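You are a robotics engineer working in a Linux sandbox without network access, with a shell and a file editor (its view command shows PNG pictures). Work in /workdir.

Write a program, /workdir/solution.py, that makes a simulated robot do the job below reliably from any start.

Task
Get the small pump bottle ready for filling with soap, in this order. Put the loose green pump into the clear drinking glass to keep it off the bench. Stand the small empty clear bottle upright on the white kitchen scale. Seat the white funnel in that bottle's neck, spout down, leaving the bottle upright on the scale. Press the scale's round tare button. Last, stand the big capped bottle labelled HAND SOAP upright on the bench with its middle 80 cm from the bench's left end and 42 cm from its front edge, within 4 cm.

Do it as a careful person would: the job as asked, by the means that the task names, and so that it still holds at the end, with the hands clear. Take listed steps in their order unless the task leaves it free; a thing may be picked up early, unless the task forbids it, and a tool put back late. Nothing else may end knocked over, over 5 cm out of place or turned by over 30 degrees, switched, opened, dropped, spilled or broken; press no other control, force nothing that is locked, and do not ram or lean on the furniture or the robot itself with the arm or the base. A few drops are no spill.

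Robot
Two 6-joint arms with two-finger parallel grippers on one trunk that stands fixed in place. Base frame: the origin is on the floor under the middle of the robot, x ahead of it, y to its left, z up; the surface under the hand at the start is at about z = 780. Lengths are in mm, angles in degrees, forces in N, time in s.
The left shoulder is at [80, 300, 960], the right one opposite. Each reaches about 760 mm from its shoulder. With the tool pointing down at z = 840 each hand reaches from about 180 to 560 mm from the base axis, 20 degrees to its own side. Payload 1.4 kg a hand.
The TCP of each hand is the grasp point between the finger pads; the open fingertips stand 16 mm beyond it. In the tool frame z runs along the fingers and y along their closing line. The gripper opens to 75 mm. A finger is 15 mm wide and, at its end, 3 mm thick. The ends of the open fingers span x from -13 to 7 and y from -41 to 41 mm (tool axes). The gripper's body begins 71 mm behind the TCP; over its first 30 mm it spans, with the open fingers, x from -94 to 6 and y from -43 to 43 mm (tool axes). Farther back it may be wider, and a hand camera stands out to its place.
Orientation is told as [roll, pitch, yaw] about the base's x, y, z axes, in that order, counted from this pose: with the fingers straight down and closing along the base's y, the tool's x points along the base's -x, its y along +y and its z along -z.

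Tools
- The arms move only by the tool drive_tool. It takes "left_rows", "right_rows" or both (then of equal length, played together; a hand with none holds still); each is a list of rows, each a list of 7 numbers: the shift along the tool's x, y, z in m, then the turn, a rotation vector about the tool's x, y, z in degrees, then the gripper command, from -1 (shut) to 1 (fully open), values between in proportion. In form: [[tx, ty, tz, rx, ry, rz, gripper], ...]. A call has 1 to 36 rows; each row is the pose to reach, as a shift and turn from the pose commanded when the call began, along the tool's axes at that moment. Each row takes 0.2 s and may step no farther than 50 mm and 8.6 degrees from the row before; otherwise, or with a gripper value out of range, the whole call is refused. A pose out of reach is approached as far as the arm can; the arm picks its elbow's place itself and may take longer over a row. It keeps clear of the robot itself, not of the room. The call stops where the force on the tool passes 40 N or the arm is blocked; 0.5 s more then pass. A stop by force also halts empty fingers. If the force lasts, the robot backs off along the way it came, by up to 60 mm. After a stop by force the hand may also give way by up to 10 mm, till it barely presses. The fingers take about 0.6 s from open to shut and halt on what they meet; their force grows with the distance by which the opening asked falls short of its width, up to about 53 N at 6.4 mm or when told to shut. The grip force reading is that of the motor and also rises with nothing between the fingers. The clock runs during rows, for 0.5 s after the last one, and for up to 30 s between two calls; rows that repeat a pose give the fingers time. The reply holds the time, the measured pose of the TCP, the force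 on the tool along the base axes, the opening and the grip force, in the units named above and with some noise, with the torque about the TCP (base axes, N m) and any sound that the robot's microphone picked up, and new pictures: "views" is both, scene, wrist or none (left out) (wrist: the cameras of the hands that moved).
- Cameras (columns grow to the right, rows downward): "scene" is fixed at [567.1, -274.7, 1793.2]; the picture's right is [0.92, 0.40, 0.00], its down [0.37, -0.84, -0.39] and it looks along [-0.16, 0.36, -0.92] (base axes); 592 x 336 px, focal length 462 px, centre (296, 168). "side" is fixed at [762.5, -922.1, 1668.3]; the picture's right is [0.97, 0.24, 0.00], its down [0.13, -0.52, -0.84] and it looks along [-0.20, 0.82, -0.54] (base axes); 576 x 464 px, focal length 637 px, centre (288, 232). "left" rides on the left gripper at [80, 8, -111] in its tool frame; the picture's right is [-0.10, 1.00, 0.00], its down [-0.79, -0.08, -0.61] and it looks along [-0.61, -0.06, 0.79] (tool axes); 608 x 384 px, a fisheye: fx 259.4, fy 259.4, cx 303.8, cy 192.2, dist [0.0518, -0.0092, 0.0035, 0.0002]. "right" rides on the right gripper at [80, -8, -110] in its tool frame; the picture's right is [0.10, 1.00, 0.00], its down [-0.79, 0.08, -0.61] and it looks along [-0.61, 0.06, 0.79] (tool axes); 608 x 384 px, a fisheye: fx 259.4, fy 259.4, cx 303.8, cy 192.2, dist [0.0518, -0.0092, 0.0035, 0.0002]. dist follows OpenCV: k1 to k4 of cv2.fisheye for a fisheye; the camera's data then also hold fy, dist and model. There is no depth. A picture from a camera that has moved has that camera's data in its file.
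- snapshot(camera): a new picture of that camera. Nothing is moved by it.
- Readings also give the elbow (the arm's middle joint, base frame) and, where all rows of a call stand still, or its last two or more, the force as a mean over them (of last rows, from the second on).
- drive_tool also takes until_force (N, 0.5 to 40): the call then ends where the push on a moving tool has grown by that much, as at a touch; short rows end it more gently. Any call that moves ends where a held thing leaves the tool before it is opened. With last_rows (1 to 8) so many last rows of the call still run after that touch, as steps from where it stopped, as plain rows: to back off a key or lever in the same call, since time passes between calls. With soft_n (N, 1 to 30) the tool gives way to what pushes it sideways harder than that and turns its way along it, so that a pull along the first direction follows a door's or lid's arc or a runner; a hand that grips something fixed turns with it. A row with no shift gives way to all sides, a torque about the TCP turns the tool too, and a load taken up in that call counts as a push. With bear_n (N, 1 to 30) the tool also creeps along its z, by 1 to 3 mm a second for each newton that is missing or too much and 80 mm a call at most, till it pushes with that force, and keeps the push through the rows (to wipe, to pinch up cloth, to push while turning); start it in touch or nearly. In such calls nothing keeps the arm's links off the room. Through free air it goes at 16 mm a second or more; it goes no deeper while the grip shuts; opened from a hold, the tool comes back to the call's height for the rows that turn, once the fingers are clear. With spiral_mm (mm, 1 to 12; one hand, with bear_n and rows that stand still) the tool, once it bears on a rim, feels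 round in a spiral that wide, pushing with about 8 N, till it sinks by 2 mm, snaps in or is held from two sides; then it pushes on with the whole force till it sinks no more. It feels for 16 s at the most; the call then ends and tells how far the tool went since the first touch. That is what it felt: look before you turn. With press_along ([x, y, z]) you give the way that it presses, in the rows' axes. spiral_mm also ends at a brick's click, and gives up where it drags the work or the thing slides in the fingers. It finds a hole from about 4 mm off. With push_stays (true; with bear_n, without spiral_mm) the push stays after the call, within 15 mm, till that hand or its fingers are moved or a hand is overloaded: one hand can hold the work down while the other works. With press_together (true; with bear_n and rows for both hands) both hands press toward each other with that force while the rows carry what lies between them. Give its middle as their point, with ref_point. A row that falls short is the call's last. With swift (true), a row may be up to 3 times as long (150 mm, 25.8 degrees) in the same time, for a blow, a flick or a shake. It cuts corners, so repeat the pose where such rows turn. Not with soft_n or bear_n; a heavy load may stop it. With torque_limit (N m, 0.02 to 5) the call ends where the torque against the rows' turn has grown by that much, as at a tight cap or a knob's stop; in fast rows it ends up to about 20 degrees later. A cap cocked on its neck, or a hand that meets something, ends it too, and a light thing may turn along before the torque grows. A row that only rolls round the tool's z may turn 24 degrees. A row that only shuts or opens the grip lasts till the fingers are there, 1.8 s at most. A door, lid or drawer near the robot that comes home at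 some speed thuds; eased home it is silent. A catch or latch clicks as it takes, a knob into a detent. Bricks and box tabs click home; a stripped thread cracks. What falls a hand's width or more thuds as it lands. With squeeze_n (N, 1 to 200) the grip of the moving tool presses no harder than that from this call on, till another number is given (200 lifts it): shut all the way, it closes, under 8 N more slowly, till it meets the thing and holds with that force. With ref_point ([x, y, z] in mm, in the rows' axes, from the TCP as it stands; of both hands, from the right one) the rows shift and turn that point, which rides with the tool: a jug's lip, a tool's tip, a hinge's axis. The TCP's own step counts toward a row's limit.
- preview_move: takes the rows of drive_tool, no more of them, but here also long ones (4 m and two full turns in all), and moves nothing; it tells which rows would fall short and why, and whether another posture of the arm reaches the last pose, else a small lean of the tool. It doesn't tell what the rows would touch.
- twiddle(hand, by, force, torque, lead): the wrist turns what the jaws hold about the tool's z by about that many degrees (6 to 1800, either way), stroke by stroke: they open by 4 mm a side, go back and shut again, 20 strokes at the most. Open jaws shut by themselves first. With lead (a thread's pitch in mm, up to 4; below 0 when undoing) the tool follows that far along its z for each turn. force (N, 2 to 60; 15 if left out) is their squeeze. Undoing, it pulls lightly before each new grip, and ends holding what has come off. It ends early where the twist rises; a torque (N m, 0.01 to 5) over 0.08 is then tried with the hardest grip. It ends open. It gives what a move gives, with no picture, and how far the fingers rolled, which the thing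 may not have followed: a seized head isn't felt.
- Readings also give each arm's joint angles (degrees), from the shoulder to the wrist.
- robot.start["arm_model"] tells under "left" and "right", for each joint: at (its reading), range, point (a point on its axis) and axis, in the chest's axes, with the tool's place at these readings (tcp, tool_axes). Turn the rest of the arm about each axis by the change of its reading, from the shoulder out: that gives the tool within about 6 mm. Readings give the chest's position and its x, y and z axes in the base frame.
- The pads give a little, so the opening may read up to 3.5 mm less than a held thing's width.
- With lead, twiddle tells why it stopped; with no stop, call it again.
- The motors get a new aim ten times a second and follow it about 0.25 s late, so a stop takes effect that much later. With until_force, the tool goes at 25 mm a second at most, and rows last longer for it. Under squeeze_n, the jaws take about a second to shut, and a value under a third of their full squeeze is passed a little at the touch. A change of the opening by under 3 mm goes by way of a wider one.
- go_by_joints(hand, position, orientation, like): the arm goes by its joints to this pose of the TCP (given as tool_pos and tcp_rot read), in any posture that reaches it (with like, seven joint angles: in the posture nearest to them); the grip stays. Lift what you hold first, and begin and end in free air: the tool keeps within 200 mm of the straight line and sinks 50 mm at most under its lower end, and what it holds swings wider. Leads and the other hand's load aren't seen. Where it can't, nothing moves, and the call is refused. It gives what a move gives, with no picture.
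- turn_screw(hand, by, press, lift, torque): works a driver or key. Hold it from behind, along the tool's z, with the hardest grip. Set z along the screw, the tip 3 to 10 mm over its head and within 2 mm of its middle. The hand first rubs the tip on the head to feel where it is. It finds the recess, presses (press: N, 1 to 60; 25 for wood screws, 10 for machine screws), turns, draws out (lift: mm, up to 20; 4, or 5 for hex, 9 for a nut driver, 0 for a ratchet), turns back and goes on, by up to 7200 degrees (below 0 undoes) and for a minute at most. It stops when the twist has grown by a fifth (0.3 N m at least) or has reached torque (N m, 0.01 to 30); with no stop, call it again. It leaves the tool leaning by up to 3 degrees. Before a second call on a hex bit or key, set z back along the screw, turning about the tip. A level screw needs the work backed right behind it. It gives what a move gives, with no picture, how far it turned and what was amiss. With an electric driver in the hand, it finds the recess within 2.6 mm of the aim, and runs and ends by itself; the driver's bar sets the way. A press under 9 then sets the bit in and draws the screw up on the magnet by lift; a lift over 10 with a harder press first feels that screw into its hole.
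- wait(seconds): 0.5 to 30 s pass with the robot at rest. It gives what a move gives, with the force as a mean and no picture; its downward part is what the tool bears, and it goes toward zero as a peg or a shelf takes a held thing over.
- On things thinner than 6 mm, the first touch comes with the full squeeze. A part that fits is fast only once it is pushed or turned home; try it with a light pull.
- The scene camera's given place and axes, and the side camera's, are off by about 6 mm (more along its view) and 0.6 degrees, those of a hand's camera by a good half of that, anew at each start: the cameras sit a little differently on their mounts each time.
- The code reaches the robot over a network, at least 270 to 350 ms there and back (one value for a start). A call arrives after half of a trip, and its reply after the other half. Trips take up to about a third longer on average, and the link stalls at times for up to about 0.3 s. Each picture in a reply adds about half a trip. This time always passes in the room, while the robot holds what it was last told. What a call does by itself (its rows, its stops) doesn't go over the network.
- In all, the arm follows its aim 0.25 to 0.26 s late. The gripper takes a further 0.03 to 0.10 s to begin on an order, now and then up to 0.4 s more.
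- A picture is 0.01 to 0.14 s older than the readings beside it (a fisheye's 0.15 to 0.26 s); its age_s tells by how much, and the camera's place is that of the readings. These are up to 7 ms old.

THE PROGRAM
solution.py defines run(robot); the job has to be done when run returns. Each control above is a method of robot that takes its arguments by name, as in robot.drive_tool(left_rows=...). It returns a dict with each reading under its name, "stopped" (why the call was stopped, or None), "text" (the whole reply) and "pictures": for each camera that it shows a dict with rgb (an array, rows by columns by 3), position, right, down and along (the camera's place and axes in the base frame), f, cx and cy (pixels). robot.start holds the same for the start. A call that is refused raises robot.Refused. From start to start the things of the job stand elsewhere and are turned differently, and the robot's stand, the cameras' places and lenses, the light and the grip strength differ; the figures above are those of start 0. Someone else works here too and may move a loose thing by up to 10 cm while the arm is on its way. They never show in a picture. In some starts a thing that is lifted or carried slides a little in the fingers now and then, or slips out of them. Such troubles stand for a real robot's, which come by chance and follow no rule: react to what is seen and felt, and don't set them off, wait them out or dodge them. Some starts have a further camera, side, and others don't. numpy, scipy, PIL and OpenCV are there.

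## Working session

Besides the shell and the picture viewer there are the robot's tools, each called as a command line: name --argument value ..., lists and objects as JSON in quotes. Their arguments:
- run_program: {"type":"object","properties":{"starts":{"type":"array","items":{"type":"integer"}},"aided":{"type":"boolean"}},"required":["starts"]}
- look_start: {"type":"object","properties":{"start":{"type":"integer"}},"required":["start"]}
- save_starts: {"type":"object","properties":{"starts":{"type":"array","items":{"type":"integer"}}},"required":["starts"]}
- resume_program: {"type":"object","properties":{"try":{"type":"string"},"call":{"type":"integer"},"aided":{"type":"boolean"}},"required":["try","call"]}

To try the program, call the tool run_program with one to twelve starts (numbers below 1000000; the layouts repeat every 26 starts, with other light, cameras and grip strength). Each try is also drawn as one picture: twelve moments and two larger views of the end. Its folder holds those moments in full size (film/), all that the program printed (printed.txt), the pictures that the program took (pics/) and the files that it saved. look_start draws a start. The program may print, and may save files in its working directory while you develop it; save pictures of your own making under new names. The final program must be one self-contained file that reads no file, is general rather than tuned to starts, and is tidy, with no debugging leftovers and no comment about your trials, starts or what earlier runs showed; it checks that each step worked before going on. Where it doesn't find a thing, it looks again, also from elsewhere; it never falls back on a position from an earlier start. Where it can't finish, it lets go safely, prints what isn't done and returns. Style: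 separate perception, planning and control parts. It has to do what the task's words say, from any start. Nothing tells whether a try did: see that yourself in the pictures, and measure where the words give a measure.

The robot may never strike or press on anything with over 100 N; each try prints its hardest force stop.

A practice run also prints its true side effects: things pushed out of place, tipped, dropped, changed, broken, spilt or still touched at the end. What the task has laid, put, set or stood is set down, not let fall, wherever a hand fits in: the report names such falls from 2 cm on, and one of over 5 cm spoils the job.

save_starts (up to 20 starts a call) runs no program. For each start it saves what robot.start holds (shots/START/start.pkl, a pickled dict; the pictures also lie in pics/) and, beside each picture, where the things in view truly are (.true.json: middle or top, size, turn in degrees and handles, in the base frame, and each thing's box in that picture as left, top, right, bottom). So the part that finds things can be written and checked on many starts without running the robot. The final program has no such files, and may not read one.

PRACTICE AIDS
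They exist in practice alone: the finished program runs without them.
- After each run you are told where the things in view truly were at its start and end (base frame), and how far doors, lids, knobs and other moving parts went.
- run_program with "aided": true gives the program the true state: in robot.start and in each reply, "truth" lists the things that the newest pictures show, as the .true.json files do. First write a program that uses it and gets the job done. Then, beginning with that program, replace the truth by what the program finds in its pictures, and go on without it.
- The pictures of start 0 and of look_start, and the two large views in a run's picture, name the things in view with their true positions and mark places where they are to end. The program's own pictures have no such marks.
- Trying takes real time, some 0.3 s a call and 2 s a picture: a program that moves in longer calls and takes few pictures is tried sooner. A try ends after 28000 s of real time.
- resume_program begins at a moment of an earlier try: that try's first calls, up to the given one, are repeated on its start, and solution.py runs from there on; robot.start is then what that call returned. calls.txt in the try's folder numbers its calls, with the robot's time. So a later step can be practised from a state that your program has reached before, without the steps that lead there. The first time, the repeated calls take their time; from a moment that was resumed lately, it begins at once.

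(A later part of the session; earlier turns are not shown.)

```bash
cd /workdir; cat src/g_control.py
```

```text
# ======================================================================================
# Control
# ======================================================================================


class Trouble(Exception):
    """Something did not work out."""


class Blocked(Trouble):
    """An arm stopped because it trailed its command too far, as it may under a heavy load."""


class Arm:
    """Drives one arm along joint paths, leading its soft joints by what friction and load hold back."""

    FRICTION = np.array([0.2, 0.3, 0.18, 0.3, 0.33, 0.22])
    FRICTION_PER_BURDEN = np.array([0.0, 0.2, 0.23, 0.35, 0.0, 0.0])
    SAG = np.array([0.0, -0.09, -0.13, 0.08, 0.0, 0.0])
    GIVE_PER_NM = np.array([0.0, 0.72, 0.72, 5.7, 5.7, 5.7])
    TAKE_UP = 0.3
    LIGHT = 0.4
    ROWS_PER_CALL = 36

    def __init__(self, robot, world, hand):
        self.robot, self.world, self.hand, self.chain = robot, world, hand, world.chains[hand]
        self.commanded = self.chain.tool(world.angles[hand])
        self.opening, self.load, self.reply = FULL_OPENING, 0.0, robot.start

    def send(self, poses, **options):
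        """Commands one row for each pose."""
        for first in range(0, len(poses), self.ROWS_PER_CALL):
            part = poses[first:first + self.ROWS_PER_CALL]
            rows = [np.r_[as_six(inverse(self.commanded) @ pose) / np.repeat((1000, 1), 3),
                          2 * self.opening / FULL_OPENING - 1].tolist() for pose in part]
            try:
                self.reply = self.robot.drive_tool(**{self.hand + "_rows": rows}, **options)
            except self.robot.Refused as refusal:
                raise Trouble(f"a move was refused: {refusal}") from refusal
            self.world.read(self.reply)
            self.commanded = part[-1]
            if reason := self.reply["stopped"]:
                self.commanded, self.load = self.chain.tool(self.world.angles[self.hand]), 0.0
                raise (Blocked if "blocked" in reason else Trouble)(reason)

    def follow(self, path, step, load=None):
        """Goes along joint angles by about step mm a row, taking up or handing over weight on the way."""
        start, load = self.world.angles[self.hand], self.load if load is None else load
        rows = self.paced(np.vstack([start, *path]), step, int(abs(load - self.load)))
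        lead = self.chain.solve(self.commanded) - start - self.load * self.lift_lead(start)
        poses = [self.commanded]
        for previous, angles, borne in zip([start, *rows], rows, np.linspace(self.load, load, len(rows) + 1)[1:]):
            friction = self.FRICTION + self.FRICTION_PER_BURDEN * abs(Chain.burdens(angles))
            sliding = self.SAG + np.sign(angles - previous) * friction
            lead = sliding + (lead - sliding) * np.exp(-abs(angles - previous) / self.TAKE_UP)
            led = np.clip(angles + lead + borne * self.lift_lead(angles), Chain.LOW, Chain.HIGH)
            poses += self.small_steps(poses[-1], self.chain.tool(led))
        self.load = load
        self.send(poses[1:] if load > self.LIGHT else poses[1:] + poses[-1:])

    def paced(self, path, step, extra_rows):
        """The joint angles of each row along a path, easing in and out."""
        tools = [self.chain.tool(angles) for angles in path]
        changes = np.array([as_six(inverse(a) @ b) for a, b in itertools.pairwise(tools)])
        travel = np.r_[0, np.cumsum(np.maximum(length(changes[:, :3]), 5.5 * length(changes[:, 3:])))]
        count = int(travel[-1] / step) + 3 + extra_rows
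        paces = np.minimum(3, np.minimum(np.arange(count), np.arange(count)[::-1]) + 1)
        marks = travel[-1] * np.cumsum(paces) / paces.sum()
        return np.stack([np.interp(marks, travel, column) for column in path.T], axis=1)

    @staticmethod
    def small_steps(first, last):
        change = as_six(inverse(first) @ last)
        count = int(max(length(change[:3]) / 48, length(change[3:]) / 8.2)) + 1
        return [first @ nudge(change * share) for share in np.linspace(0, 1, count + 1)[1:]]

    def lift_lead(self, angles):
        """The lead of the joints that bears one newton at the tool."""
        return self.GIVE_PER_NM * np.degrees(self.chain.levers(angles)[2]) / 1000

    def weigh(self, wanted):
        """Corrects the borne weight by how far the tool hangs below where the wanted angles have it."""
        angles = self.world.angles[self.hand]
        sag = self.chain.tool(wanted)[2, 3] - self.chain.tool(angles)[2, 3]
        self.load = float(np.clip(self.load + sag / (self.chain.levers(angles)[2] @ self.lift_lead(angles)), 0.5, 8))

    def resettle(self, wanted):
        """Corrects what is taken for the commanded pose if the free arm stands far off the wanted angles."""
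        angles = self.world.angles[self.hand]
        miss = as_six(inverse(self.chain.tool(wanted)) @ self.chain.tool(angles))
        if length(miss[:3]) > 9 or length(miss[3:]) > 3:
            self.commanded = self.chain.tool(self.chain.solve(self.commanded) + angles - wanted)

    def grip(self, opening, squeeze=200):
        self.opening = opening
        self.send([self.commanded] * 2, squeeze_n=squeeze)


class Pilot:
    """Takes the hands along planned ways; a hand that is not needed is parked beside the robot."""

    def __init__(self, robot, world, planner):
        self.world, self.planner = world, planner
        self.arms = {hand: Arm(robot, world, hand) for hand in HANDS}
        self.last_out = None

    def drive(self, hand, path, step, load=None):
        arm = self.arms[hand]
        arm.follow(path, step, load)
        if arm.load > Arm.LIGHT:
            arm.weigh(path[-1])

    def travel(self, hand, angles):
        """Goes to joint angles by a route clear of everything."""
        self.drive(hand, self.planner.route(hand, angles), 18 if self.world.held(hand) else 40)
        if self.arms[hand].load < Arm.LIGHT:
            self.arms[hand].resettle(angles)

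    def park(self, *hands):
        for hand in sorted(hands, key=lambda hand: hand != self.last_out):
            if not self.planner.is_parked(hand):
                self.travel(hand, self.planner.parked(hand))

    def go(self, hand, tool):
        """Brings a hand out to a pose; the other one makes room unless it holds something."""
        if not self.world.held(OTHER[hand]):
            self.park(OTHER[hand])
        self.last_out = hand
        self.travel(hand, self.planner.posture(hand, tool))

    def move(self, hand, tool, step=10, within=np.inf, load=None):
        """Goes straight to a pose, and makes up for what it misses by more than the given distance."""
        self.drive(hand, self.planner.line(hand, tool), step, load)
        tool = self.world.tool(hand, self.planner.posture(hand, tool))
        for _ in range(4):
            now = self.world.tool(hand)
            if not within < length((tool - now)[:3, 3] * (1, 1, 0.5)) < 12:
                break
            change = as_six(inverse(now) @ tool) * np.repeat((1, 0.25), 3)
            self.drive(hand, self.planner.line(hand, now @ nudge(change)), step)

    def rise(self, hand):
        """Lifts the hand straight up, till all of it is higher than the things of the job."""
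        tool = self.world.tool(hand)
        lowest = place(tool, np.vstack([FINGER, CAMERA_PIECES[-1][1]]))[:, 2].min()
        if lowest < SAFE_HEIGHT:
            self.move(hand, raised(tool, SAFE_HEIGHT + 10 - lowest), 20)
```

```bash
cd /workdir; cat src/h_job.py
```

```text
# ======================================================================================
# The job
# ======================================================================================


class Scout:
    """Takes pictures, from wherever it needs to, and keeps the world up to date with them."""

    SURE, LOST = 0.58, 0.28

    def __init__(self, robot, world, planner, pilot):
        self.robot, self.world, self.planner, self.pilot = robot, world, planner, pilot
        self.tracker = Tracker(world)
        self.fixed_cameras = [camera for camera in ("scene", "side") if camera in robot.start["pictures"]]
        self.overview, self.usual_support, self.last_seen_in, self.lost = None, {}, {}, {}

    def picture(self, camera):
        return self.tracker.prepare(camera, self.robot.snapshot(camera=camera)["pictures"][camera])

    def view(self, point, distance, swing=0.0, hands=HANDS):
        """A picture of a point from a hand's camera, or None if no hand can get one."""
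        plan = self.planner.view(point, distance, swing, hands)
        if plan:
            self.pilot.go(plan.hand, plan.tool)
        return plan and self.picture(plan.hand)

    def second_camera(self, hand, point):
        """A camera that watches a point where a hand works: the other hand's, if it can get there."""
        plan = self.planner.view(point, 280, 0, [OTHER[hand]], best_tilt=50)
        if plan:
            self.pilot.go(plan.hand, plan.tool)
        return plan.hand if plan else "scene"

    @staticmethod
    def convincing(name):
        """The support in a hand's picture from which a thing counts as found."""
        return 0.42 if name == "bottle" else 0.52

    # ---- the first look round

    def clear_view(self):
        """Takes both hands straight up from where they start, and out of the way."""
        for hand in HANDS:
            self.tracker.prepare(hand, self.robot.start["pictures"][hand])
        for hand in HANDS:
            path = self.planner.line(hand, raised(self.world.tool(hand), 150))
            self.pilot.drive(hand, path + list(spaced(path[-1], self.planner.parked(hand), 4)), 40)

    def survey(self):
        """Finds the bench and the things, and learns how the arms and cameras truly stand."""
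        world = self.world
        self.pilot.park(*HANDS)
        world.things.clear()
        self.overview = self.picture("scene")
        self.find_front()
        finder, ahead = Finder(world, self.overview), world.position("front", 280 * X)
        for name, looks in LOOKS.items():
            for _, pose in finder.find(name, looks[:1], ahead, 600)[:1]:
                world.rest(name, pose, 30)
                finder.rule_out([name])
        self.take_overview()
        supports = [self.align(hand) for hand in HANDS[::-1]]
        self.find_end()
        for name in LOOKS:
            if max(support.get(name, 0) for support in supports) < self.convincing(name):
                self.locate(name, world.pose(name) if name in world.things else shift(ahead), 600)
        self.review()

    def find_front(self):
        """Finds the bench's front edge."""
        ahead = np.array([300.0, 0.0, BENCH_HEIGHT])
        pictures = itertools.chain([self.overview], map(self.picture, self.fixed_cameras[1:]),
                                   (self.view(ahead, 400, 0, [hand]) for hand in HANDS))
        for picture in filter(None, pictures):
            for score, pose in Finder(self.world, picture).find_front()[:1]:
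                if score > 0.3:
                    self.world.rest("front", pose, 30)
                    self.tracker.observe(picture, ["front"], near=True)
                    return
        raise Trouble("the bench's front edge was not found")

    def find_end(self):
        """Finds the bench's left end by looking along its front edge."""
        world = self.world
        abreast = place(inverse(world.pose("front")), world.chains["left"].base)[1]
        pictures = (self.view(world.position("front", (100, abreast + further, 0)), 450, 0, ["left"])
                    for further in (350, 550, 150, 750))
        for picture in filter(None, itertools.chain(pictures, [self.overview])):
            self.tracker.observe(picture)
            for score, pose in Finder(world, picture).find_end()[:1]:
                if score > 0.5:
                    world.rest("end", pose, 30)
                    self.tracker.observe(picture, ["end"], near=True)
                    return
        raise Trouble("the bench's left end was not found")

    def align(self, hand):
        """Learns how an arm truly stands from what its camera sees of the known things."""
        world = self.world
        middle = np.mean([world.position(name) for name in ("scale", "scale", "pump", "front") if name in world.things], axis=0)
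        for distance, swing in ((400, 0), (450, 30), (350, -30), (500, 0)):
            if picture := self.view(middle, distance, swing, [hand]):
                before = copy.deepcopy(world.belief)
                support = self.tracker.observe(picture)
                if sum(value for value in support.values() if value > 0.5) > 1.8:
                    return support
                world.belief = before
        raise Trouble(f"the {hand} hand's camera does not show the things")

    # ---- keeping track

    def lose(self, name):
        """Notes that a thing is no longer where it was known to be."""
        if name in self.world.things:
            self.lost[name] = self.world.pose(name)
            del self.world.things[name]

    def take_overview(self):
        """Notes how well each thing shows in the overview, and what else stands on the bench."""
        self.usual_support = self.tracker.observe(self.overview, near=True)
        self.last_seen_in.update({name: self.overview for name, support in self.usual_support.items() if support > 0.35})
        finder = Finder(self.world, self.overview)
        finder.rule_out(self.world.things)
        finder.map_clutter()

    def review(self):
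        """Looks over the bench with the arms out of the way, and finds again what has moved."""
        self.pilot.park(*HANDS)
        self.overview = self.picture("scene")
        support = self.tracker.observe(self.overview)
        for name in LOOKS:
            if support.get(name, 1) < 0.7 * self.usual_support.get(name, 0.6):
                self.lose(name)
        self.take_overview()
        for name in LOOKS:
            if name in self.lost:
                self.locate(name, self.lost[name], 300)
                del self.lost[name]
                self.take_overview()

    def sources(self, near):
        """Pictures to seek a thing in, each taken only once the earlier ones have not helped."""
        yield self.overview
        for camera in self.fixed_cameras[1:]:
            self.pilot.park(*HANDS)
            yield self.picture(camera)
        for offset, swing in ((0 * X, 0), (130 * Y, 40), (-130 * Y, -40), (130 * X, 0), (-130 * X, 0)):
            if picture := self.view(near + offset, 350, swing):
                self.tracker.observe(picture)
                yield picture

    def guesses(self, name, picture, looks, near, within):
        """The poses, with their scores, that a picture suggests for a thing; a lying one also end for end."""
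        earlier = self.last_seen_in.get(name) if picture is self.overview else None
        finder = Finder(self.world, self.tracker.unexplained(picture, name), earlier)
        finder.rule_out(set(self.world.things) - {"scale", name})
        found = finder.find(name, looks, near, within)[:5]
        for score, pose in found[:3]:
            if lean(pose) > 20:
                middle = place(pose, SHAPES[name].middle())
                found.append((0.9 * score, shift(middle) @ turn(180 * Z) @ shift(-middle) @ pose))
        return found

    def locate(self, name, last, within):
        """Finds a thing afresh: each guess from one picture is checked in another, from close by."""
        world, middle = self.world, SHAPES[name].middle()
        near, viewed = world.grounded(place(last, middle)), []
        world.things.pop(name, None)
        for source in self.sources(near):
            guesses = self.guesses(name, source, LOOKS[name], near, within)
            guesses.insert(1, (0.1, last))
            for _, pose in guesses[:4]:
                point = place(pose, middle)
                repeats = sum(length(point - other) < 40 for other in viewed)
                viewed.append(point)
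                picture = repeats < 3 and self.view(point, 280, (0, 45, -45)[repeats])
                if picture and self.choose(name, picture, guesses + [(0.1, seat) for seat in self.planner.seats(name)], point):
                    return
        raise Trouble(f"the {name} was not found")

    def choose(self, name, picture, guesses, point):
        """Takes the guess around a point that a hand's picture bears out best, if that is convincing."""
        self.tracker.observe(picture)
        picture = self.tracker.unexplained(picture, name)
        trials = [(*self.tracker.try_out(picture, name, pose, 6), score) for score, pose in guesses
                  if length(place(pose, SHAPES[name].middle()) - point) < 120]
        support, pose, _ = max(trials, key=lambda trial: trial[0] + 0.3 * trial[2])
        if support > self.convincing(name):
            self.world.rest(name, pose, 6)
            self.tracker.observe(picture, [name], near=True)
        return name in self.world.things

    def expect(self, cameras, *names):
        """Takes in pictures in which these things should be where they are thought to be."""
        held = self.world.held(cameras[0])
        if held:
            self.world.doubt(held, [1.5, 0.3, 1.5, 1.5, 2, 1.5])
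        pictures = [self.picture(camera) for camera in cameras]
        sights = {}
        for picture in pictures:
            for name, support in self.tracker.observe(picture).items():
                if self.tracker.shown[name] > 0.3:
                    sights.setdefault(name, []).append((support, picture))
        if held in sights:
            self.seek_in_hand(held, *zip(*sights[held]))
        for name in filter(sights.get, names):
            support, picture = max(sights[name], key=lambda sight: sight[0])
            if support < self.SURE and self.seek_nearby(name, support, picture) < self.LOST:
                self.lose(name)
                raise Trouble(f"the {name} is not where it was")

    def seek_in_hand(self, name, supports, pictures):
        """Follows a held thing if it has clearly slid in the fingers."""
        world, support = self.world, np.mean(supports)
        for (slide, swing), order in itertools.product(((5, 5), (10, 12)), itertools.permutations(pictures)):
            before = copy.deepcopy(world.belief)
            world.doubt(name, [slide, 0.5, slide, swing / 2, swing, swing / 2])
            better = np.mean([self.tracker.observe(picture, [name]).get(name, 0) for picture in order + order[:-1]][-len(order):])
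            if better > support + 0.1:
                support = better
            else:
                world.belief = before

    def seek_nearby(self, name, support, picture):
        """Follows a resting thing if it clearly shows somewhere close by; tells how well it is seen."""
        world, pose = self.world, self.world.pose(name)
        looks = [look for look in LOOKS[name] if abs(lean(look.rest) - lean(pose)) < 15]
        picture = self.tracker.unexplained(picture, name)
        for _, guess in self.guesses(name, picture, looks, world.middle(name), 100)[:3]:
            better, pose = self.tracker.try_out(picture, name, guess, 6)
            if better > max(support + 0.2, self.SURE):
                world.rest(name, pose, 10)
                support = self.tracker.observe(picture, [name], near=True).get(name, 0)
        return support


class Handler:
    """Picks things up, sets them down and presses the button, checking each by sight and by feel."""

    SQUEEZE = {"pump": 30, "bottle": 15, "funnel": 12, "soap": 200}
    WEIGHTS = {"pump": 0.15, "bottle": 0.1, "funnel": 0.1, "soap": 4.5}
    LIFT = 24.0

    def __init__(self, world, planner, pilot, scout):
        self.world, self.planner, self.pilot, self.scout = world, planner, pilot, scout

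    def bring(self, name):
        """Takes a thing to where it belongs or, if it lies awkwardly, to a better place to take it from."""
        grasp, aside = self.planner.grasp(name), None
        if not grasp:
            grasp, aside = self.planner.relay(name) or (None, None)
        if not grasp:
            raise Trouble(f"no hand can take the {name} where it is")
        self.pick(name, grasp)
        self.put_down(name, grasp.hand, aside)

    def pick(self, name, grasp):
        world, hand, arm = self.world, grasp.hand, self.pilot.arms[grasp.hand]
        arm.opening = OPENINGS[name]
        distances = [120, HOVER, 35, 0]
        if self.planner.strain(hand, [backed(grasp.tool, distances[0])], arm.opening, name) > 4:
            del distances[0]
        self.pilot.go(hand, backed(grasp.tool, distances[0]))
        for distance in distances[1:] + [0]:
            world.doubt(name, [1, 1, 0, 0, 0, 1])
            self.scout.expect([hand], name)
            tool = backed(self.planner.adjusted(name, grasp), distance)
            if length(place(tool, distance * Z) - grasp.tool[:3, 3]) > 20:
                raise Trouble(f"the {name} has moved")
            if length((tool - world.tool(hand))[:3, 3] * (1, 1, 0.5)) > 2:
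                self.pilot.move(hand, tool, within=np.inf if distance > 50 else 2.5 if distance else 1.5)
        if length((tool - world.tool(hand))[:3, 3]) > 9:
            raise Trouble(f"the fingers did not get to the {name}")
        arm.grip(0, self.SQUEEZE[name])
        if not grasp.hold.widths[0] < world.opening[hand] < grasp.hold.widths[1]:
            arm.grip(OPENINGS[name])
            self.pilot.move(hand, backed(world.tool(hand), HOVER))
            self.scout.lose(name)
            raise Trouble(f"the fingers did not close well on the {name}")
        tool = world.tool(hand)
        off_centre = place(inverse(tool), self.planner.adjusted(name, grasp)[:3, 3])[1]
        world.put(name, shift(-off_centre * tool[:3, 1]) @ world.pose(name), [1, 1, 1, 2, 1, 2], hand)
        self.scout.usual_support.pop(name, None)
        self.check_hold([hand])

    def has_slipped(self, hand):
        return self.world.opening[hand] < 5 or "left the tool" in self.pilot.arms[hand].reply["text"]

    def check_hold(self, cameras, *others):
        """Feels and looks whether the first camera's hand still holds its thing, and how."""
        if self.has_slipped(cameras[0]):
            raise Trouble(f"the {self.world.held(cameras[0])} is not in the fingers")
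        self.scout.expect(cameras, *others)

    def put_down(self, name, hand, aside=None):
        """Lifts the held thing and sets it down where it belongs, or at a rest aside."""
        world, planner, lift = self.world, self.planner, self.LIFT
        for slant_allowed in (4, 5, 6, 7, 8, 10):
            try:
                if lift > 0 or not self.pilot.arms[hand].load:
                    self.pilot.move(hand, raised(world.tool(hand), max(0, lift)), load=self.WEIGHTS[name])
                    self.check_hold([hand])
                self.pilot.park(OTHER[hand])
                plan = aside or planner.release(name, hand, world.grip(name))
                if not plan:
                    raise Trouble(f"the {name} cannot be set down as it is held")
                descent = Descent(planner, name, plan.thing, for_good=not aside)
                if self.lower(hand, descent, slant_allowed):
                    break
                lift = descent.top - descent.miss()[2]
            except Blocked:
                lift = self.LIFT
        else:
            raise Trouble(f"the {name} could not be brought to its place")
        self.let_go(hand, [] if aside else planner.seats(name))

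    def lower(self, hand, descent, slant_allowed):
        """Carries the held thing over its rest and lowers it in stages; tells whether it got there."""
        cameras = [hand]
        if length(descent.miss()[:2]) > descent.stages[0][1] or descent.slant() > slant_allowed:
            self.pilot.go(hand, descent.tool(descent.top))
        if "bottle" in descent.bases:
            cameras.append(self.scout.second_camera(hand, self.world.position(descent.name)))
        self.check_hold(cameras, *descent.bases)
        return descent.slant() < slant_allowed and all(self.reach(cameras, descent, *stage) for stage in descent.stages)

    def reach(self, cameras, descent, height, allowed):
        """Brings the held thing to a height over its rest; tells whether it is seen to be there."""
        hand, last = cameras[0], height == descent.stages[-1][0]
        for repeat in range(4):
            if last:
                self.pilot.move(hand, descent.tool(height - 3 * repeat), 4, load=0)
            elif repeat or height < descent.top:
                self.pilot.move(hand, descent.tool(height), 6, within=allowed if allowed < 3 else np.inf)
            if repeat or height < descent.top:
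                self.check_hold(cameras, *descent.bases)
            miss = descent.miss()
            if length(miss[:2]) < allowed + repeat / 2 and (miss[2] < 7 or not last):
                return True
            if length(miss[:2]) > allowed + (20 if height == descent.top else 6):
                break
        return False

    def let_go(self, hand, seats):
        """Opens the fingers and draws them back; the thing settles into the nearest of the seats, if any."""
        world, name = self.world, self.world.held(hand)
        pose = world.pose(name)
        self.pilot.arms[hand].grip(OPENINGS[name])
        if seats:
            pose = min(seats, key=lambda seat: length(as_six(inverse(pose) @ seat)))
        elif lean(pose) < 20:
            pose[:3, 3] = world.grounded(pose[:3, 3])
        world.rest(name, pose, 4)
        self.scout.expect([hand])
        self.pilot.move(hand, backed(world.tool(hand), HOVER))
        world.doubt(name, [2, 2, 0, 0, 0, 2])
        self.scout.expect([hand])

    def tare(self):
        """Presses the tare button, a little further at a time, till it clicks."""
        plan = self.planner.press()
        if not plan:
            raise Trouble("no hand can get at the tare button")
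        world, hand, arm = self.world, plan.hand, self.pilot.arms[plan.hand]
        button = world.position("scale", BUTTON)
        arm.opening = 0
        self.pilot.go(hand, raised(plan.tool, 50))
        for height in (20, 7):
            self.scout.expect([hand], "scale")
            drift = world.position("scale", BUTTON) - button
            if length(drift) > 20:
                raise Trouble("the scale has moved")
            tool = shift(drift) @ plan.tool
            self.pilot.move(hand, raised(tool, height), within=1.5)
        clicked = False
        for depth in range(2, 27, 4):
            self.pilot.move(hand, raised(tool, -depth), 3)
            if clicked:
                break
            clicked = "click" in arm.reply["text"]
        clicked = clicked or "click" in arm.reply["text"]
        self.pilot.move(hand, raised(tool, 50))
        if not clicked:
            raise Trouble("the tare button did not click")

    def recover(self, hand):
        """Frees a hand after trouble: what it still holds is set down, and it rises clear."""
        world, arm = self.world, self.pilot.arms[hand]
        if (name := world.held(hand)) and not self.has_slipped(hand):
            with contextlib.suppress(Trouble):
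                if aside := self.planner.aside(name, hand, world.grip(name)):
                    self.put_down(name, hand, aside)
        if name := world.held(hand):
            points = place(world.pose(name), SHAPES[name].surface())
            self.scout.lose(name)
            if world.opening[hand] > 3 and "left the tool" not in arm.reply["text"]:
                with contextlib.suppress(Trouble):
                    height = (points - world.grounded(points))[:, 2].min()
                    self.pilot.move(hand, raised(world.tool(hand), -max(0, height)), 5, load=0)
                arm.grip(OPENINGS[name])
            arm.grip(float(np.clip(world.opening[hand], 0, FULL_OPENING)))
        if not self.planner.is_parked(hand):
            arm.load = 0.0
            self.pilot.rise(hand)


class Job:
    """Takes the steps in their order, each till it is seen to hold."""

    STEPS = {"pump": "put the pump into the glass", "bottle": "stand the clear bottle on the scale",
             "funnel": "seat the funnel in the bottle", "tare": "press the tare button",
             "soap": "stand the soap bottle at its place"}
    ATTEMPTS = 9

    def __init__(self, robot):
        self.world = World(robot.start)
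        self.planner = Planner(self.world)
        self.pilot = Pilot(robot, self.world, self.planner)
        self.scout = Scout(robot, self.world, self.planner, self.pilot)
        self.handler = Handler(self.world, self.planner, self.pilot, self.scout)
        self.taken = set()

    def holds(self, step):
        """Whether a step was taken and its result is still there."""
        if step not in self.taken or step == "tare":
            return step in self.taken
        if not {step, BASES.get(step, step)} <= set(self.world.things):
            return False
        pose = self.world.pose(step)
        off = place(pose, -60 * Z * (step == "pump")) - self.planner.goal(step)
        sideways, (low, high), slant = {"pump": (30, (25, 75), 60), "bottle": (45, (-6, 6), 10),
                                        "funnel": (12, (-12, 12), 22), "soap": (26, (-6, 6), 10)}[step]
        return length(off[:2]) < sideways and low < off[2] < high and lean(pose) < slant

    def undone(self):
        return [step for step in self.STEPS if not self.holds(step)]

    def attempt(self, step):
        self.taken -= {"tare", "soap"} if step != "soap" else {"soap"}
        if step == "tare":
            self.handler.tare()
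        else:
            self.handler.bring(step)
        self.taken.add(step)

    def guarded(self, action, *arguments):
        """Does something; after trouble it frees the hands. Tells whether all went well."""
        try:
            action(*arguments)
        except Trouble as trouble:
            print("Trouble:", trouble)
            for hand in HANDS:
                with contextlib.suppress(Trouble):
                    self.handler.recover(hand)
            return False
        return True

    def run(self):
        attempts = dict.fromkeys(self.STEPS, 0)
        informed = self.guarded(self.scout.clear_view) and any(self.guarded(self.scout.survey) for _ in range(2))
        while informed and (steps := self.undone()) and attempts[steps[0]] < self.ATTEMPTS:
            attempts[steps[0]] += 1
            self.guarded(self.attempt, steps[0])
            informed = any(self.guarded(self.scout.review) for _ in range(2))
        self.guarded(self.pilot.park, *HANDS)
        for step in self.undone():
            print("Not done:", self.STEPS[step])


def run(robot):
    Job(robot).run()
```

```bash
cd /workdir; cat src/f_planning.py
```

```text
# ======================================================================================
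# Planning
# ======================================================================================

STAND = Shape([Block((-100, -448, 800), (158, 448, 852)), Block((-70, -45, 852), (30, 45, 1600))])
HOVER = 75.0
SAFE_HEIGHT = BENCH_HEIGHT + SOAP_TOP + 15
OPENINGS = {"pump": 50.0, "bottle": FULL_OPENING, "funnel": FULL_OPENING, "soap": FULL_OPENING}
BASES = {"pump": "glass", "bottle": "scale", "funnel": "bottle"}
SOAP_FROM_LEFT, SOAP_FROM_FRONT = 800.0, 420.0
FUNNEL_DEPTH = 35.0
FINGER_CORNER = np.array([6.0, 0.0, FINGER_TIP])

# The heights over its rest at which a thing is halted and looked at, each with the sideways miss
# allowed there. At the last it is let go.
DESCENTS = {
    "pump": ((GLASS_TOP - GLASS_FLOOR + 20, 8), (45, 14), (1, 16)),
    "bottle": ((16, 10), (-3, 14)),
    "funnel": ((FUNNEL_DEPTH + 20, 6), (FUNNEL_DEPTH + 8, 1.5), (FUNNEL_DEPTH - 9, 5), (1, 7)),
    "soap": ((25, 14), (-4, 18)),
    "aside": ((20, 16), (-3, 20)),
}


@dataclass(frozen=True)
class Hold:
    """Where along its axis a thing is gripped, how far beyond the grasp point, and the opening that it leaves."""
    height: float
    depth: float
    widths: tuple
    cost: float = 0.0


STANDING_HOLDS = {
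    "bottle": [Hold(72, 0, (33, 52)), Hold(86, 6, (33, 52), 2.5)],
    "funnel": [Hold(70, 2, (58, 67)), Hold(70, 10, (58, 67), 4)],
    "soap": [Hold(169, 5, (27, 35)), Hold(169, 10, (27, 35), 4)],
}
LYING_HOLDS = {
    "pump": [Hold(0, 0, (23, 32))],
    "bottle": [Hold(72, 0, (33, 52)), Hold(25, 6, (33, 52), 3), Hold(120, 6, (19, 29), 3)],
    "funnel": [Hold(69, 2, (58, 67)), Hold(65, 9, (58, 67), 3), Hold(24, 6, (7, 16), 4)],
    "soap": [Hold(105, 0, (61, 69)), Hold(65, 6, (61, 69), 3)],
}


@dataclass
class Option:
    """A tool pose for one hand, with the pose of the thing that it holds, and how it holds it."""
    cost: float
    hand: str
    tool: np.ndarray
    thing: np.ndarray = None
    hold: Hold = None


def cheapest(options, extra_cost, leeway=0.0):
    """The option that costs least, to within the leeway, once its dearly reckoned extra cost is added."""
    best = Option(np.inf, None, None)
    for option in sorted(options, key=lambda option: option.cost):
        if option.cost + leeway >= best.cost:
            break
        option.cost += extra_cost(option)
        best = min(best, option, key=lambda option: option.cost)
    return best if best.hand else None


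def holding(rest, grip):
    """The tool pose that has a held thing at a rest, spun about its axis to have the fingers close along y."""
    return rest @ turn((90 - bearing(grip[1, :3])) * Z) @ inverse(grip)


class Planner:
    """Chooses hands, poses and routes that are within reach and clear of everything."""

    JOINT_MARGIN = 3.0

    def __init__(self, world):
        self.world = world

    # ---- reach and room

    def straight_on(self, hand, point):
        return bearing(point - self.world.chains[hand].base)

    def posture(self, hand, tool):
        """The joint angles for a tool pose. Where a joint would end, the turn gives way, and the place
        of the grasp point, or of a held thing's foot, is kept."""
        world, chain, held = self.world, self.world.chains[hand], self.world.held(hand)
        wanted = world.angles_for(hand, tool)
        point = place(world.grip(held), SHAPES[held].foot()) if held else 0 * Z
        low, high = Chain.LOW + self.JOINT_MARGIN, Chain.HIGH - self.JOINT_MARGIN
        angles = np.clip(wanted, low, high)
        for _ in range(4 * (angles != wanted).any()):
            levers = chain.levers(angles, point) * ((low < angles) & (angles < high))
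            miss = place(tool - world.tool(hand, angles), point)
            angles = np.clip(angles + levers.T @ np.linalg.solve(levers @ levers.T + 2 * np.eye(3), miss), low, high)
        return angles

    def line(self, hand, last, first=None):
        first = self.world.tool(hand) if first is None else first
        return [self.posture(hand, pose) for pose in straight(first, last)]

    def gaps(self, hand, angles, opening=None, ignore=()):
        """The gaps from the arm, and from what it holds, to each obstacle."""
        world, held = self.world, self.world.held(hand)
        bodies = {"arm": np.vstack(world.pieces(hand, angles, opening))}
        if held:
            bodies["load"] = place(world.tool(hand, angles) @ world.grip(held), SHAPES[held].surface())
        other_arm = None if self.is_parked(OTHER[hand]) else cKDTree(np.vstack(world.pieces(OTHER[hand])))
        gaps = {}
        for body, points in bodies.items():
            points = points[length(points - world.chains[hand].base) > 170]
            gaps[body, "stand"] = STAND.distance(points).min()
            gaps[body, "bench"] = points[:, 2].min() - BENCH_HEIGHT
            gaps[body, "clutter"] = world.clutter.gap(points)
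            if other_arm is not None:
                gaps[body, "other arm"] = other_arm.query(points)[0].min() - 50
            for name, thing in world.things.items():
                if thing.shape.solids and name != held and name not in ignore:
                    local = place(inverse(world.pose(name)), points)
                    distances = length(local)
                    gaps[body, name] = thing.shape.distance(local[distances < distances.min() + 160]).min()
        return gaps

    def strain(self, hand, tools, opening=None, target=None, ignore=()):
        """The cost of taking tool poses: grows near joint ends and obstacles, infinite if impossible."""
        postures, slack = [], np.inf
        for tool in tools:
            postures.append(self.world.angles_for(hand, tool))
            slack = min(slack, self.world.chains[hand].slack(postures[-1]))
            if slack < self.JOINT_MARGIN:
                return np.inf
        costs = {}
        for angles in postures:
            for (body, obstacle), gap in self.gaps(hand, angles, opening, ignore).items():
                if body == "load":
                    continue
                if obstacle == "clutter":
                    cost = 3.0 * (gap < 0)
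                elif obstacle in (target, "bench"):
                    cost = np.inf if gap < 0 else 0
                else:
                    cost = np.inf if gap < 2 else 8 * max(0, 1 - gap / 35) ** 2
                costs[obstacle] = max(cost, costs.get(obstacle, 0))
        return sum(costs.values()) + 4 * max(0, 1 - slack / 20) ** 2

    def route(self, hand, goal):
        """Joint angles that lead to the goal's, as low as is clear; a held thing goes in straight lines."""
        world = self.world
        first, last = world.tool(hand), world.tool(hand, goal)
        ends = [(pose[:3, 3], self.gaps(hand, angles)) for pose, angles in ((first, world.angles[hand]), (last, goal))]
        low, high = sorted((first[2, 3], last[2, 3]))
        routes = []
        for level in [low] + [high + extra for extra in (0, 30, 60, 100, 150, 200, 260)]:
            up, over = (raised(pose, max(0, level - pose[2, 3])) for pose in (first, last))
            path = self.line(hand, up)
            if world.held(hand):
                path += self.line(hand, over, up)
            else:
                path += list(spaced(path[-1], self.posture(hand, over), 4))
            path += self.line(hand, last, over)
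            lack = 0.0
            for angles in path:
                position = world.tool(hand, angles)[:3, 3]
                for key, gap in self.gaps(hand, angles).items():
                    wanted = 12 if key in (("load", "bench"), ("load", "scale")) else 30
                    wanted = min([wanted] + [gaps[key] - 2 + 0.2 * length(position - end) for end, gaps in ends])
                    lack = max(lack, min(wanted - gap, 5) if key[1] == "clutter" else wanted - gap)
            routes.append((lack, level, path))
            if lack == 0:
                break
        return min(routes, key=lambda route: route[:2])[2]

    @staticmethod
    def parked(hand):
        return np.array([85.0 if hand == "left" else -85.0, -35.0, 105.0, 70.0, 0.0, 0.0])

    def is_parked(self, hand):
        return abs(self.world.angles[hand] - self.parked(hand)).max() < 5

    # ---- looking

    def view(self, point, distance, swing=0.0, hands=HANDS, best_tilt=20):
        """A pose from which a hand's camera sees a point past the fingers, swung round it if it can be."""
        options = []
        for hand, extra, tilt, scale in itertools.product(hands, range(-90, 91, 15), range(0, 71, 10),
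                                                          (0.8, 1, 1.25, 1.6, 2)):
            sight = CAMERA_PLACE + scale * distance * unit(np.array([-0.27, 0, 1]))
            tool = shift(point) @ pointing(self.straight_on(hand, point) + swing + extra, tilt) @ shift(-sight)
            low = max(0, SAFE_HEIGHT - tool[2, 3])
            options.append(Option((abs(extra) + abs(tilt - best_tilt) + low) / 25 + 3 * abs(np.log(scale)), hand, tool))
        return cheapest(options, lambda option: self.strain(option.hand, [option.tool, raised(option.tool, -25)]))

    # ---- grasping

    def grasps(self, name, pose):
        """The tool poses that would hold a thing across its axis and keep the fingers off the ground."""
        standing = name in STANDING_HOLDS and lean(pose) < 20
        fingers = np.vstack(hand_pieces("right", OPENINGS[name])[:2])
        if standing:
            ways = list(itertools.product(range(10, 106, 5), range(-90, 91, 15), [1]))
        else:
            ways = [(tilt, extra, side) for tilt in (0, 10, 20, 30, 40, 45, 50, 55, 60, 65) for side in (1, -1)
                    for extra in range(-180, 180, 15 if tilt > 25 else 30 if tilt else 360) if tilt < 45 or abs(extra) < 80]
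        options = []
        for hold, hand in itertools.product((STANDING_HOLDS if standing else LYING_HOLDS)[name], HANDS):
            point = place(pose, hold.height * Z)
            ground = self.world.grounded(point)[2]
            for tilt, extra, side in ways:
                ahead = pointing(self.straight_on(hand, point) + extra, tilt)[:3, 2]
                closing = side * unit(np.cross(pose[:3, 2], ahead))
                tool = shift(point)
                tool[:3, :3] = np.c_[np.cross(closing, ahead), closing, ahead]
                tool = tool @ shift(3 * X)
                back = max(hold.depth, (ground + 4 - place(tool, fingers)[:, 2].min()) / max(-ahead[2], 0.1))
                cost = abs(extra) / 60 + abs(tilt - 35) / 20 if standing else tilt / 40 + 6 * abs(closing[2])
                if back < 11:
                    options.append(Option(cost + hold.cost, hand, backed(tool, back), pose, hold))
        return options

    def best_grasp(self, name, pose, onward, known, leeway=0.0):
        """The best grasp of a thing at a pose for which onward finds a way to set it down."""
        def cost(option):
            grip = inverse(option.tool) @ pose
            key = (option.hand, option.hold, round(np.degrees(np.arctan2(-grip[0, 2], -grip[2, 2])) / 5))
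            if not known.get(key, True):
                return np.inf
            strain = self.strain(option.hand, [option.tool, backed(option.tool, HOVER), raised(option.tool, 20)],
                                 OPENINGS[name], name)
            if strain < np.inf and key not in known:
                known[key] = onward(name, option.hand, grip)
            return strain + known[key].cost if known.get(key) else np.inf

        with self.world.trial():
            self.world.put(name, pose, [0] * 6)
            return cheapest(self.grasps(name, pose), cost, leeway)

    def grasp(self, name):
        """The best grasp from which the thing can be set down where it belongs."""
        return self.best_grasp(name, self.world.pose(name), self.release, {})

    def relay(self, name):
        """A grasp, and a place to lay the thing down from which it can be taken to where it belongs."""
        releases, second_grasps = {}, {}

        def then(rest):
            if rest.tobytes() not in second_grasps and len(second_grasps) < 60:
                second_grasps[rest.tobytes()] = self.best_grasp(name, rest, self.release, releases, 1.5)
            return second_grasps[rest.tobytes()].cost if second_grasps.get(rest.tobytes()) else np.inf

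        def lay_down(name, hand, grip):
            return self.aside(name, hand, grip, then, 4.0)

        grasp = self.best_grasp(name, self.world.pose(name), lay_down, {}, 6.0)
        return grasp and (grasp, lay_down(name, grasp.hand, inverse(grasp.tool) @ grasp.thing))

    def adjusted(self, name, grasp):
        """A grasp's tool pose, shifted and turned along with the thing as it is now known."""
        pose = self.world.pose(name)
        point = place(inverse(grasp.thing), grasp.tool[:3, 3]) * Z
        twist = np.degrees(np.cross(grasp.thing[:3, 2], pose[:3, 2])) * Z
        return shift(place(pose, point)) @ turn(twist) @ shift(-place(grasp.thing, point)) @ grasp.tool

    # ---- setting down

    def goal(self, name):
        """The place where a thing's foot belongs."""
        world = self.world
        if name == "soap":
            front = world.pose("front")
            left_end = place(inverse(front), world.position("end"))[1]
            return place(front, (SOAP_FROM_FRONT, left_end - SOAP_FROM_LEFT, 0))
        return world.position(BASES[name], {"pump": GLASS_FLOOR * Z, "bottle": PAN,
                                            "funnel": (BOTTLE_TOP - FUNNEL_DEPTH) * Z}[name])

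    def in_glass(self, heading, slant):
        """The pose of the pump with its tube's tip in the glass and its head leaning toward a heading."""
        return (shift(self.goal("pump")) @ turn(heading * Z) @ shift(-0.87 * slant * X) @ turn(slant * Y)
                @ shift(-PUMP_TIP * Z))

    def seats(self, name):
        """The poses that a thing may have when it rests in the thing that it belongs in."""
        if name == "pump" and "glass" in self.world.things:
            return [self.in_glass(heading, 37) @ turn(spin * Z) for heading in range(0, 360, 20) for spin in range(0, 360, 60)]
        return [shift(self.goal(name))] if name == "funnel" and "bottle" in self.world.things else []

    def release(self, name, hand, grip):
        """The best tool pose that has a thing, held so, where it belongs."""
        goal, button = self.goal(name), self.world.position("scale", BUTTON)
        straight_on = self.straight_on(hand, goal)
        options = []
        for extra in range(-135, 136, 15):
            if name == "pump":
                rests = [(3 - abs(slant) / 10, self.in_glass(straight_on + extra, slant)) for slant in range(-30, 31, 10)]
                rests = [(cost + max(0, 2 - length(rest[:2, 3] - button[:2]) / 70), rest) for cost, rest in rests]
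            else:
                rests = [(way / 8, shift(goal) @ turn(straight_on * Z) @ shift(-way * X) @ turn(extra * Z))
                         for way in {"bottle": (0, 15, 30), "funnel": (0,), "soap": (0, 8, 16)}[name]]
            options += [Option(cost + abs(extra) / 60, hand, holding(rest, grip), rest) for cost, rest in rests]
        return cheapest(options, lambda option: self.strain(
            hand, [option.tool, raised(option.tool, DESCENTS[name][0][0]), backed(option.tool, HOVER)],
            OPENINGS[name], "glass" if name == "pump" else None, [name]))

    def aside(self, name, hand, grip, then=lambda rest: 0, leeway=0.5):
        """The best tool pose that has a thing, held so, resting on a free part of the bench."""
        world, shape = self.world, SHAPES[name]
        spots = lattice(spaced(200, 700, 50), spaced(-500, 500, 50), [BENCH_HEIGHT])
        tilts = {"pump": {87: 0}, "funnel": {67: 0}}.get(name, {0: 0, 90: 2}) | {45: 15, 20: 20}
        attitudes = [(abs(tilt), shape.resting(turn(tilt * Y))) for tilt in {*tilts, *np.negative(list(tilts))}]
        here, options = world.middle(name), []
        for spot in spots[world.depth(spots) > 90]:
            room = min(thing.shape.distance(place(inverse(world.pose(other)), spot + 15 * Z))
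                       for other, thing in world.things.items() if thing.shape.solids and other != name)
            if room < 85 or world.clutter.gap(spot + disc(60, 5)) < 0:
                continue
            cost = length(spot - here) / 300 + abs(length(spot - world.chains[hand].base) - 430) / 60
            for extra, (tilt, attitude) in itertools.product(range(-120, 121, 30), attitudes):
                rest = shift(spot) @ turn((self.straight_on(hand, spot) + extra) * Z) @ attitude
                options.append(Option(cost + tilts[tilt], hand, holding(rest, grip), rest))

        def extra_cost(option):
            strain = self.strain(hand, [option.tool, raised(option.tool, 25), backed(option.tool, HOVER)],
                                 OPENINGS[name], None, [name])
            return strain + then(option.thing) if strain < 3 else np.inf

        return cheapest(options, extra_cost, leeway)

    def press(self):
        """The best pose that has the corner of the shut fingers on the tare button."""
        button = self.world.position("scale", BUTTON)
        options = [Option(abs(extra) / 60 + abs(tilt - 30) / 20, hand,
                          shift(button) @ pointing(self.straight_on(hand, button) + extra, tilt) @ shift(-FINGER_CORNER))
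                   for hand in HANDS for extra in range(-135, 136, 15) for tilt in range(15, 51, 5)]
        return cheapest(options, lambda option: self.strain(
            option.hand, [option.tool, raised(option.tool, 50)], 0.0, "scale"))


class Descent:
    """The way of a held thing down to a rest; a rest that is for good moves along with the goal."""

    def __init__(self, planner, name, rest, for_good):
        self.planner, self.world, self.name = planner, planner.world, name
        self.first_rest, self.first_goal = rest, planner.goal(name) if for_good else None
        self.bases = [BASES[name]] if for_good and name in BASES else []
        self.stages = DESCENTS[name if for_good else "aside"]
        self.top = self.stages[0][0]

    def rest(self):
        return shift(0 if self.first_goal is None else self.planner.goal(self.name) - self.first_goal) @ self.first_rest

    def tool(self, height):
        return raised(holding(self.rest(), self.world.grip(self.name)), height)

    def miss(self):
        """Where the thing's foot is, counted from where it is to rest."""
        return place(self.world.pose(self.name) - self.rest(), SHAPES[self.name].foot())

    def slant(self):
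        return lean(inverse(self.rest()) @ self.world.pose(self.name))
```

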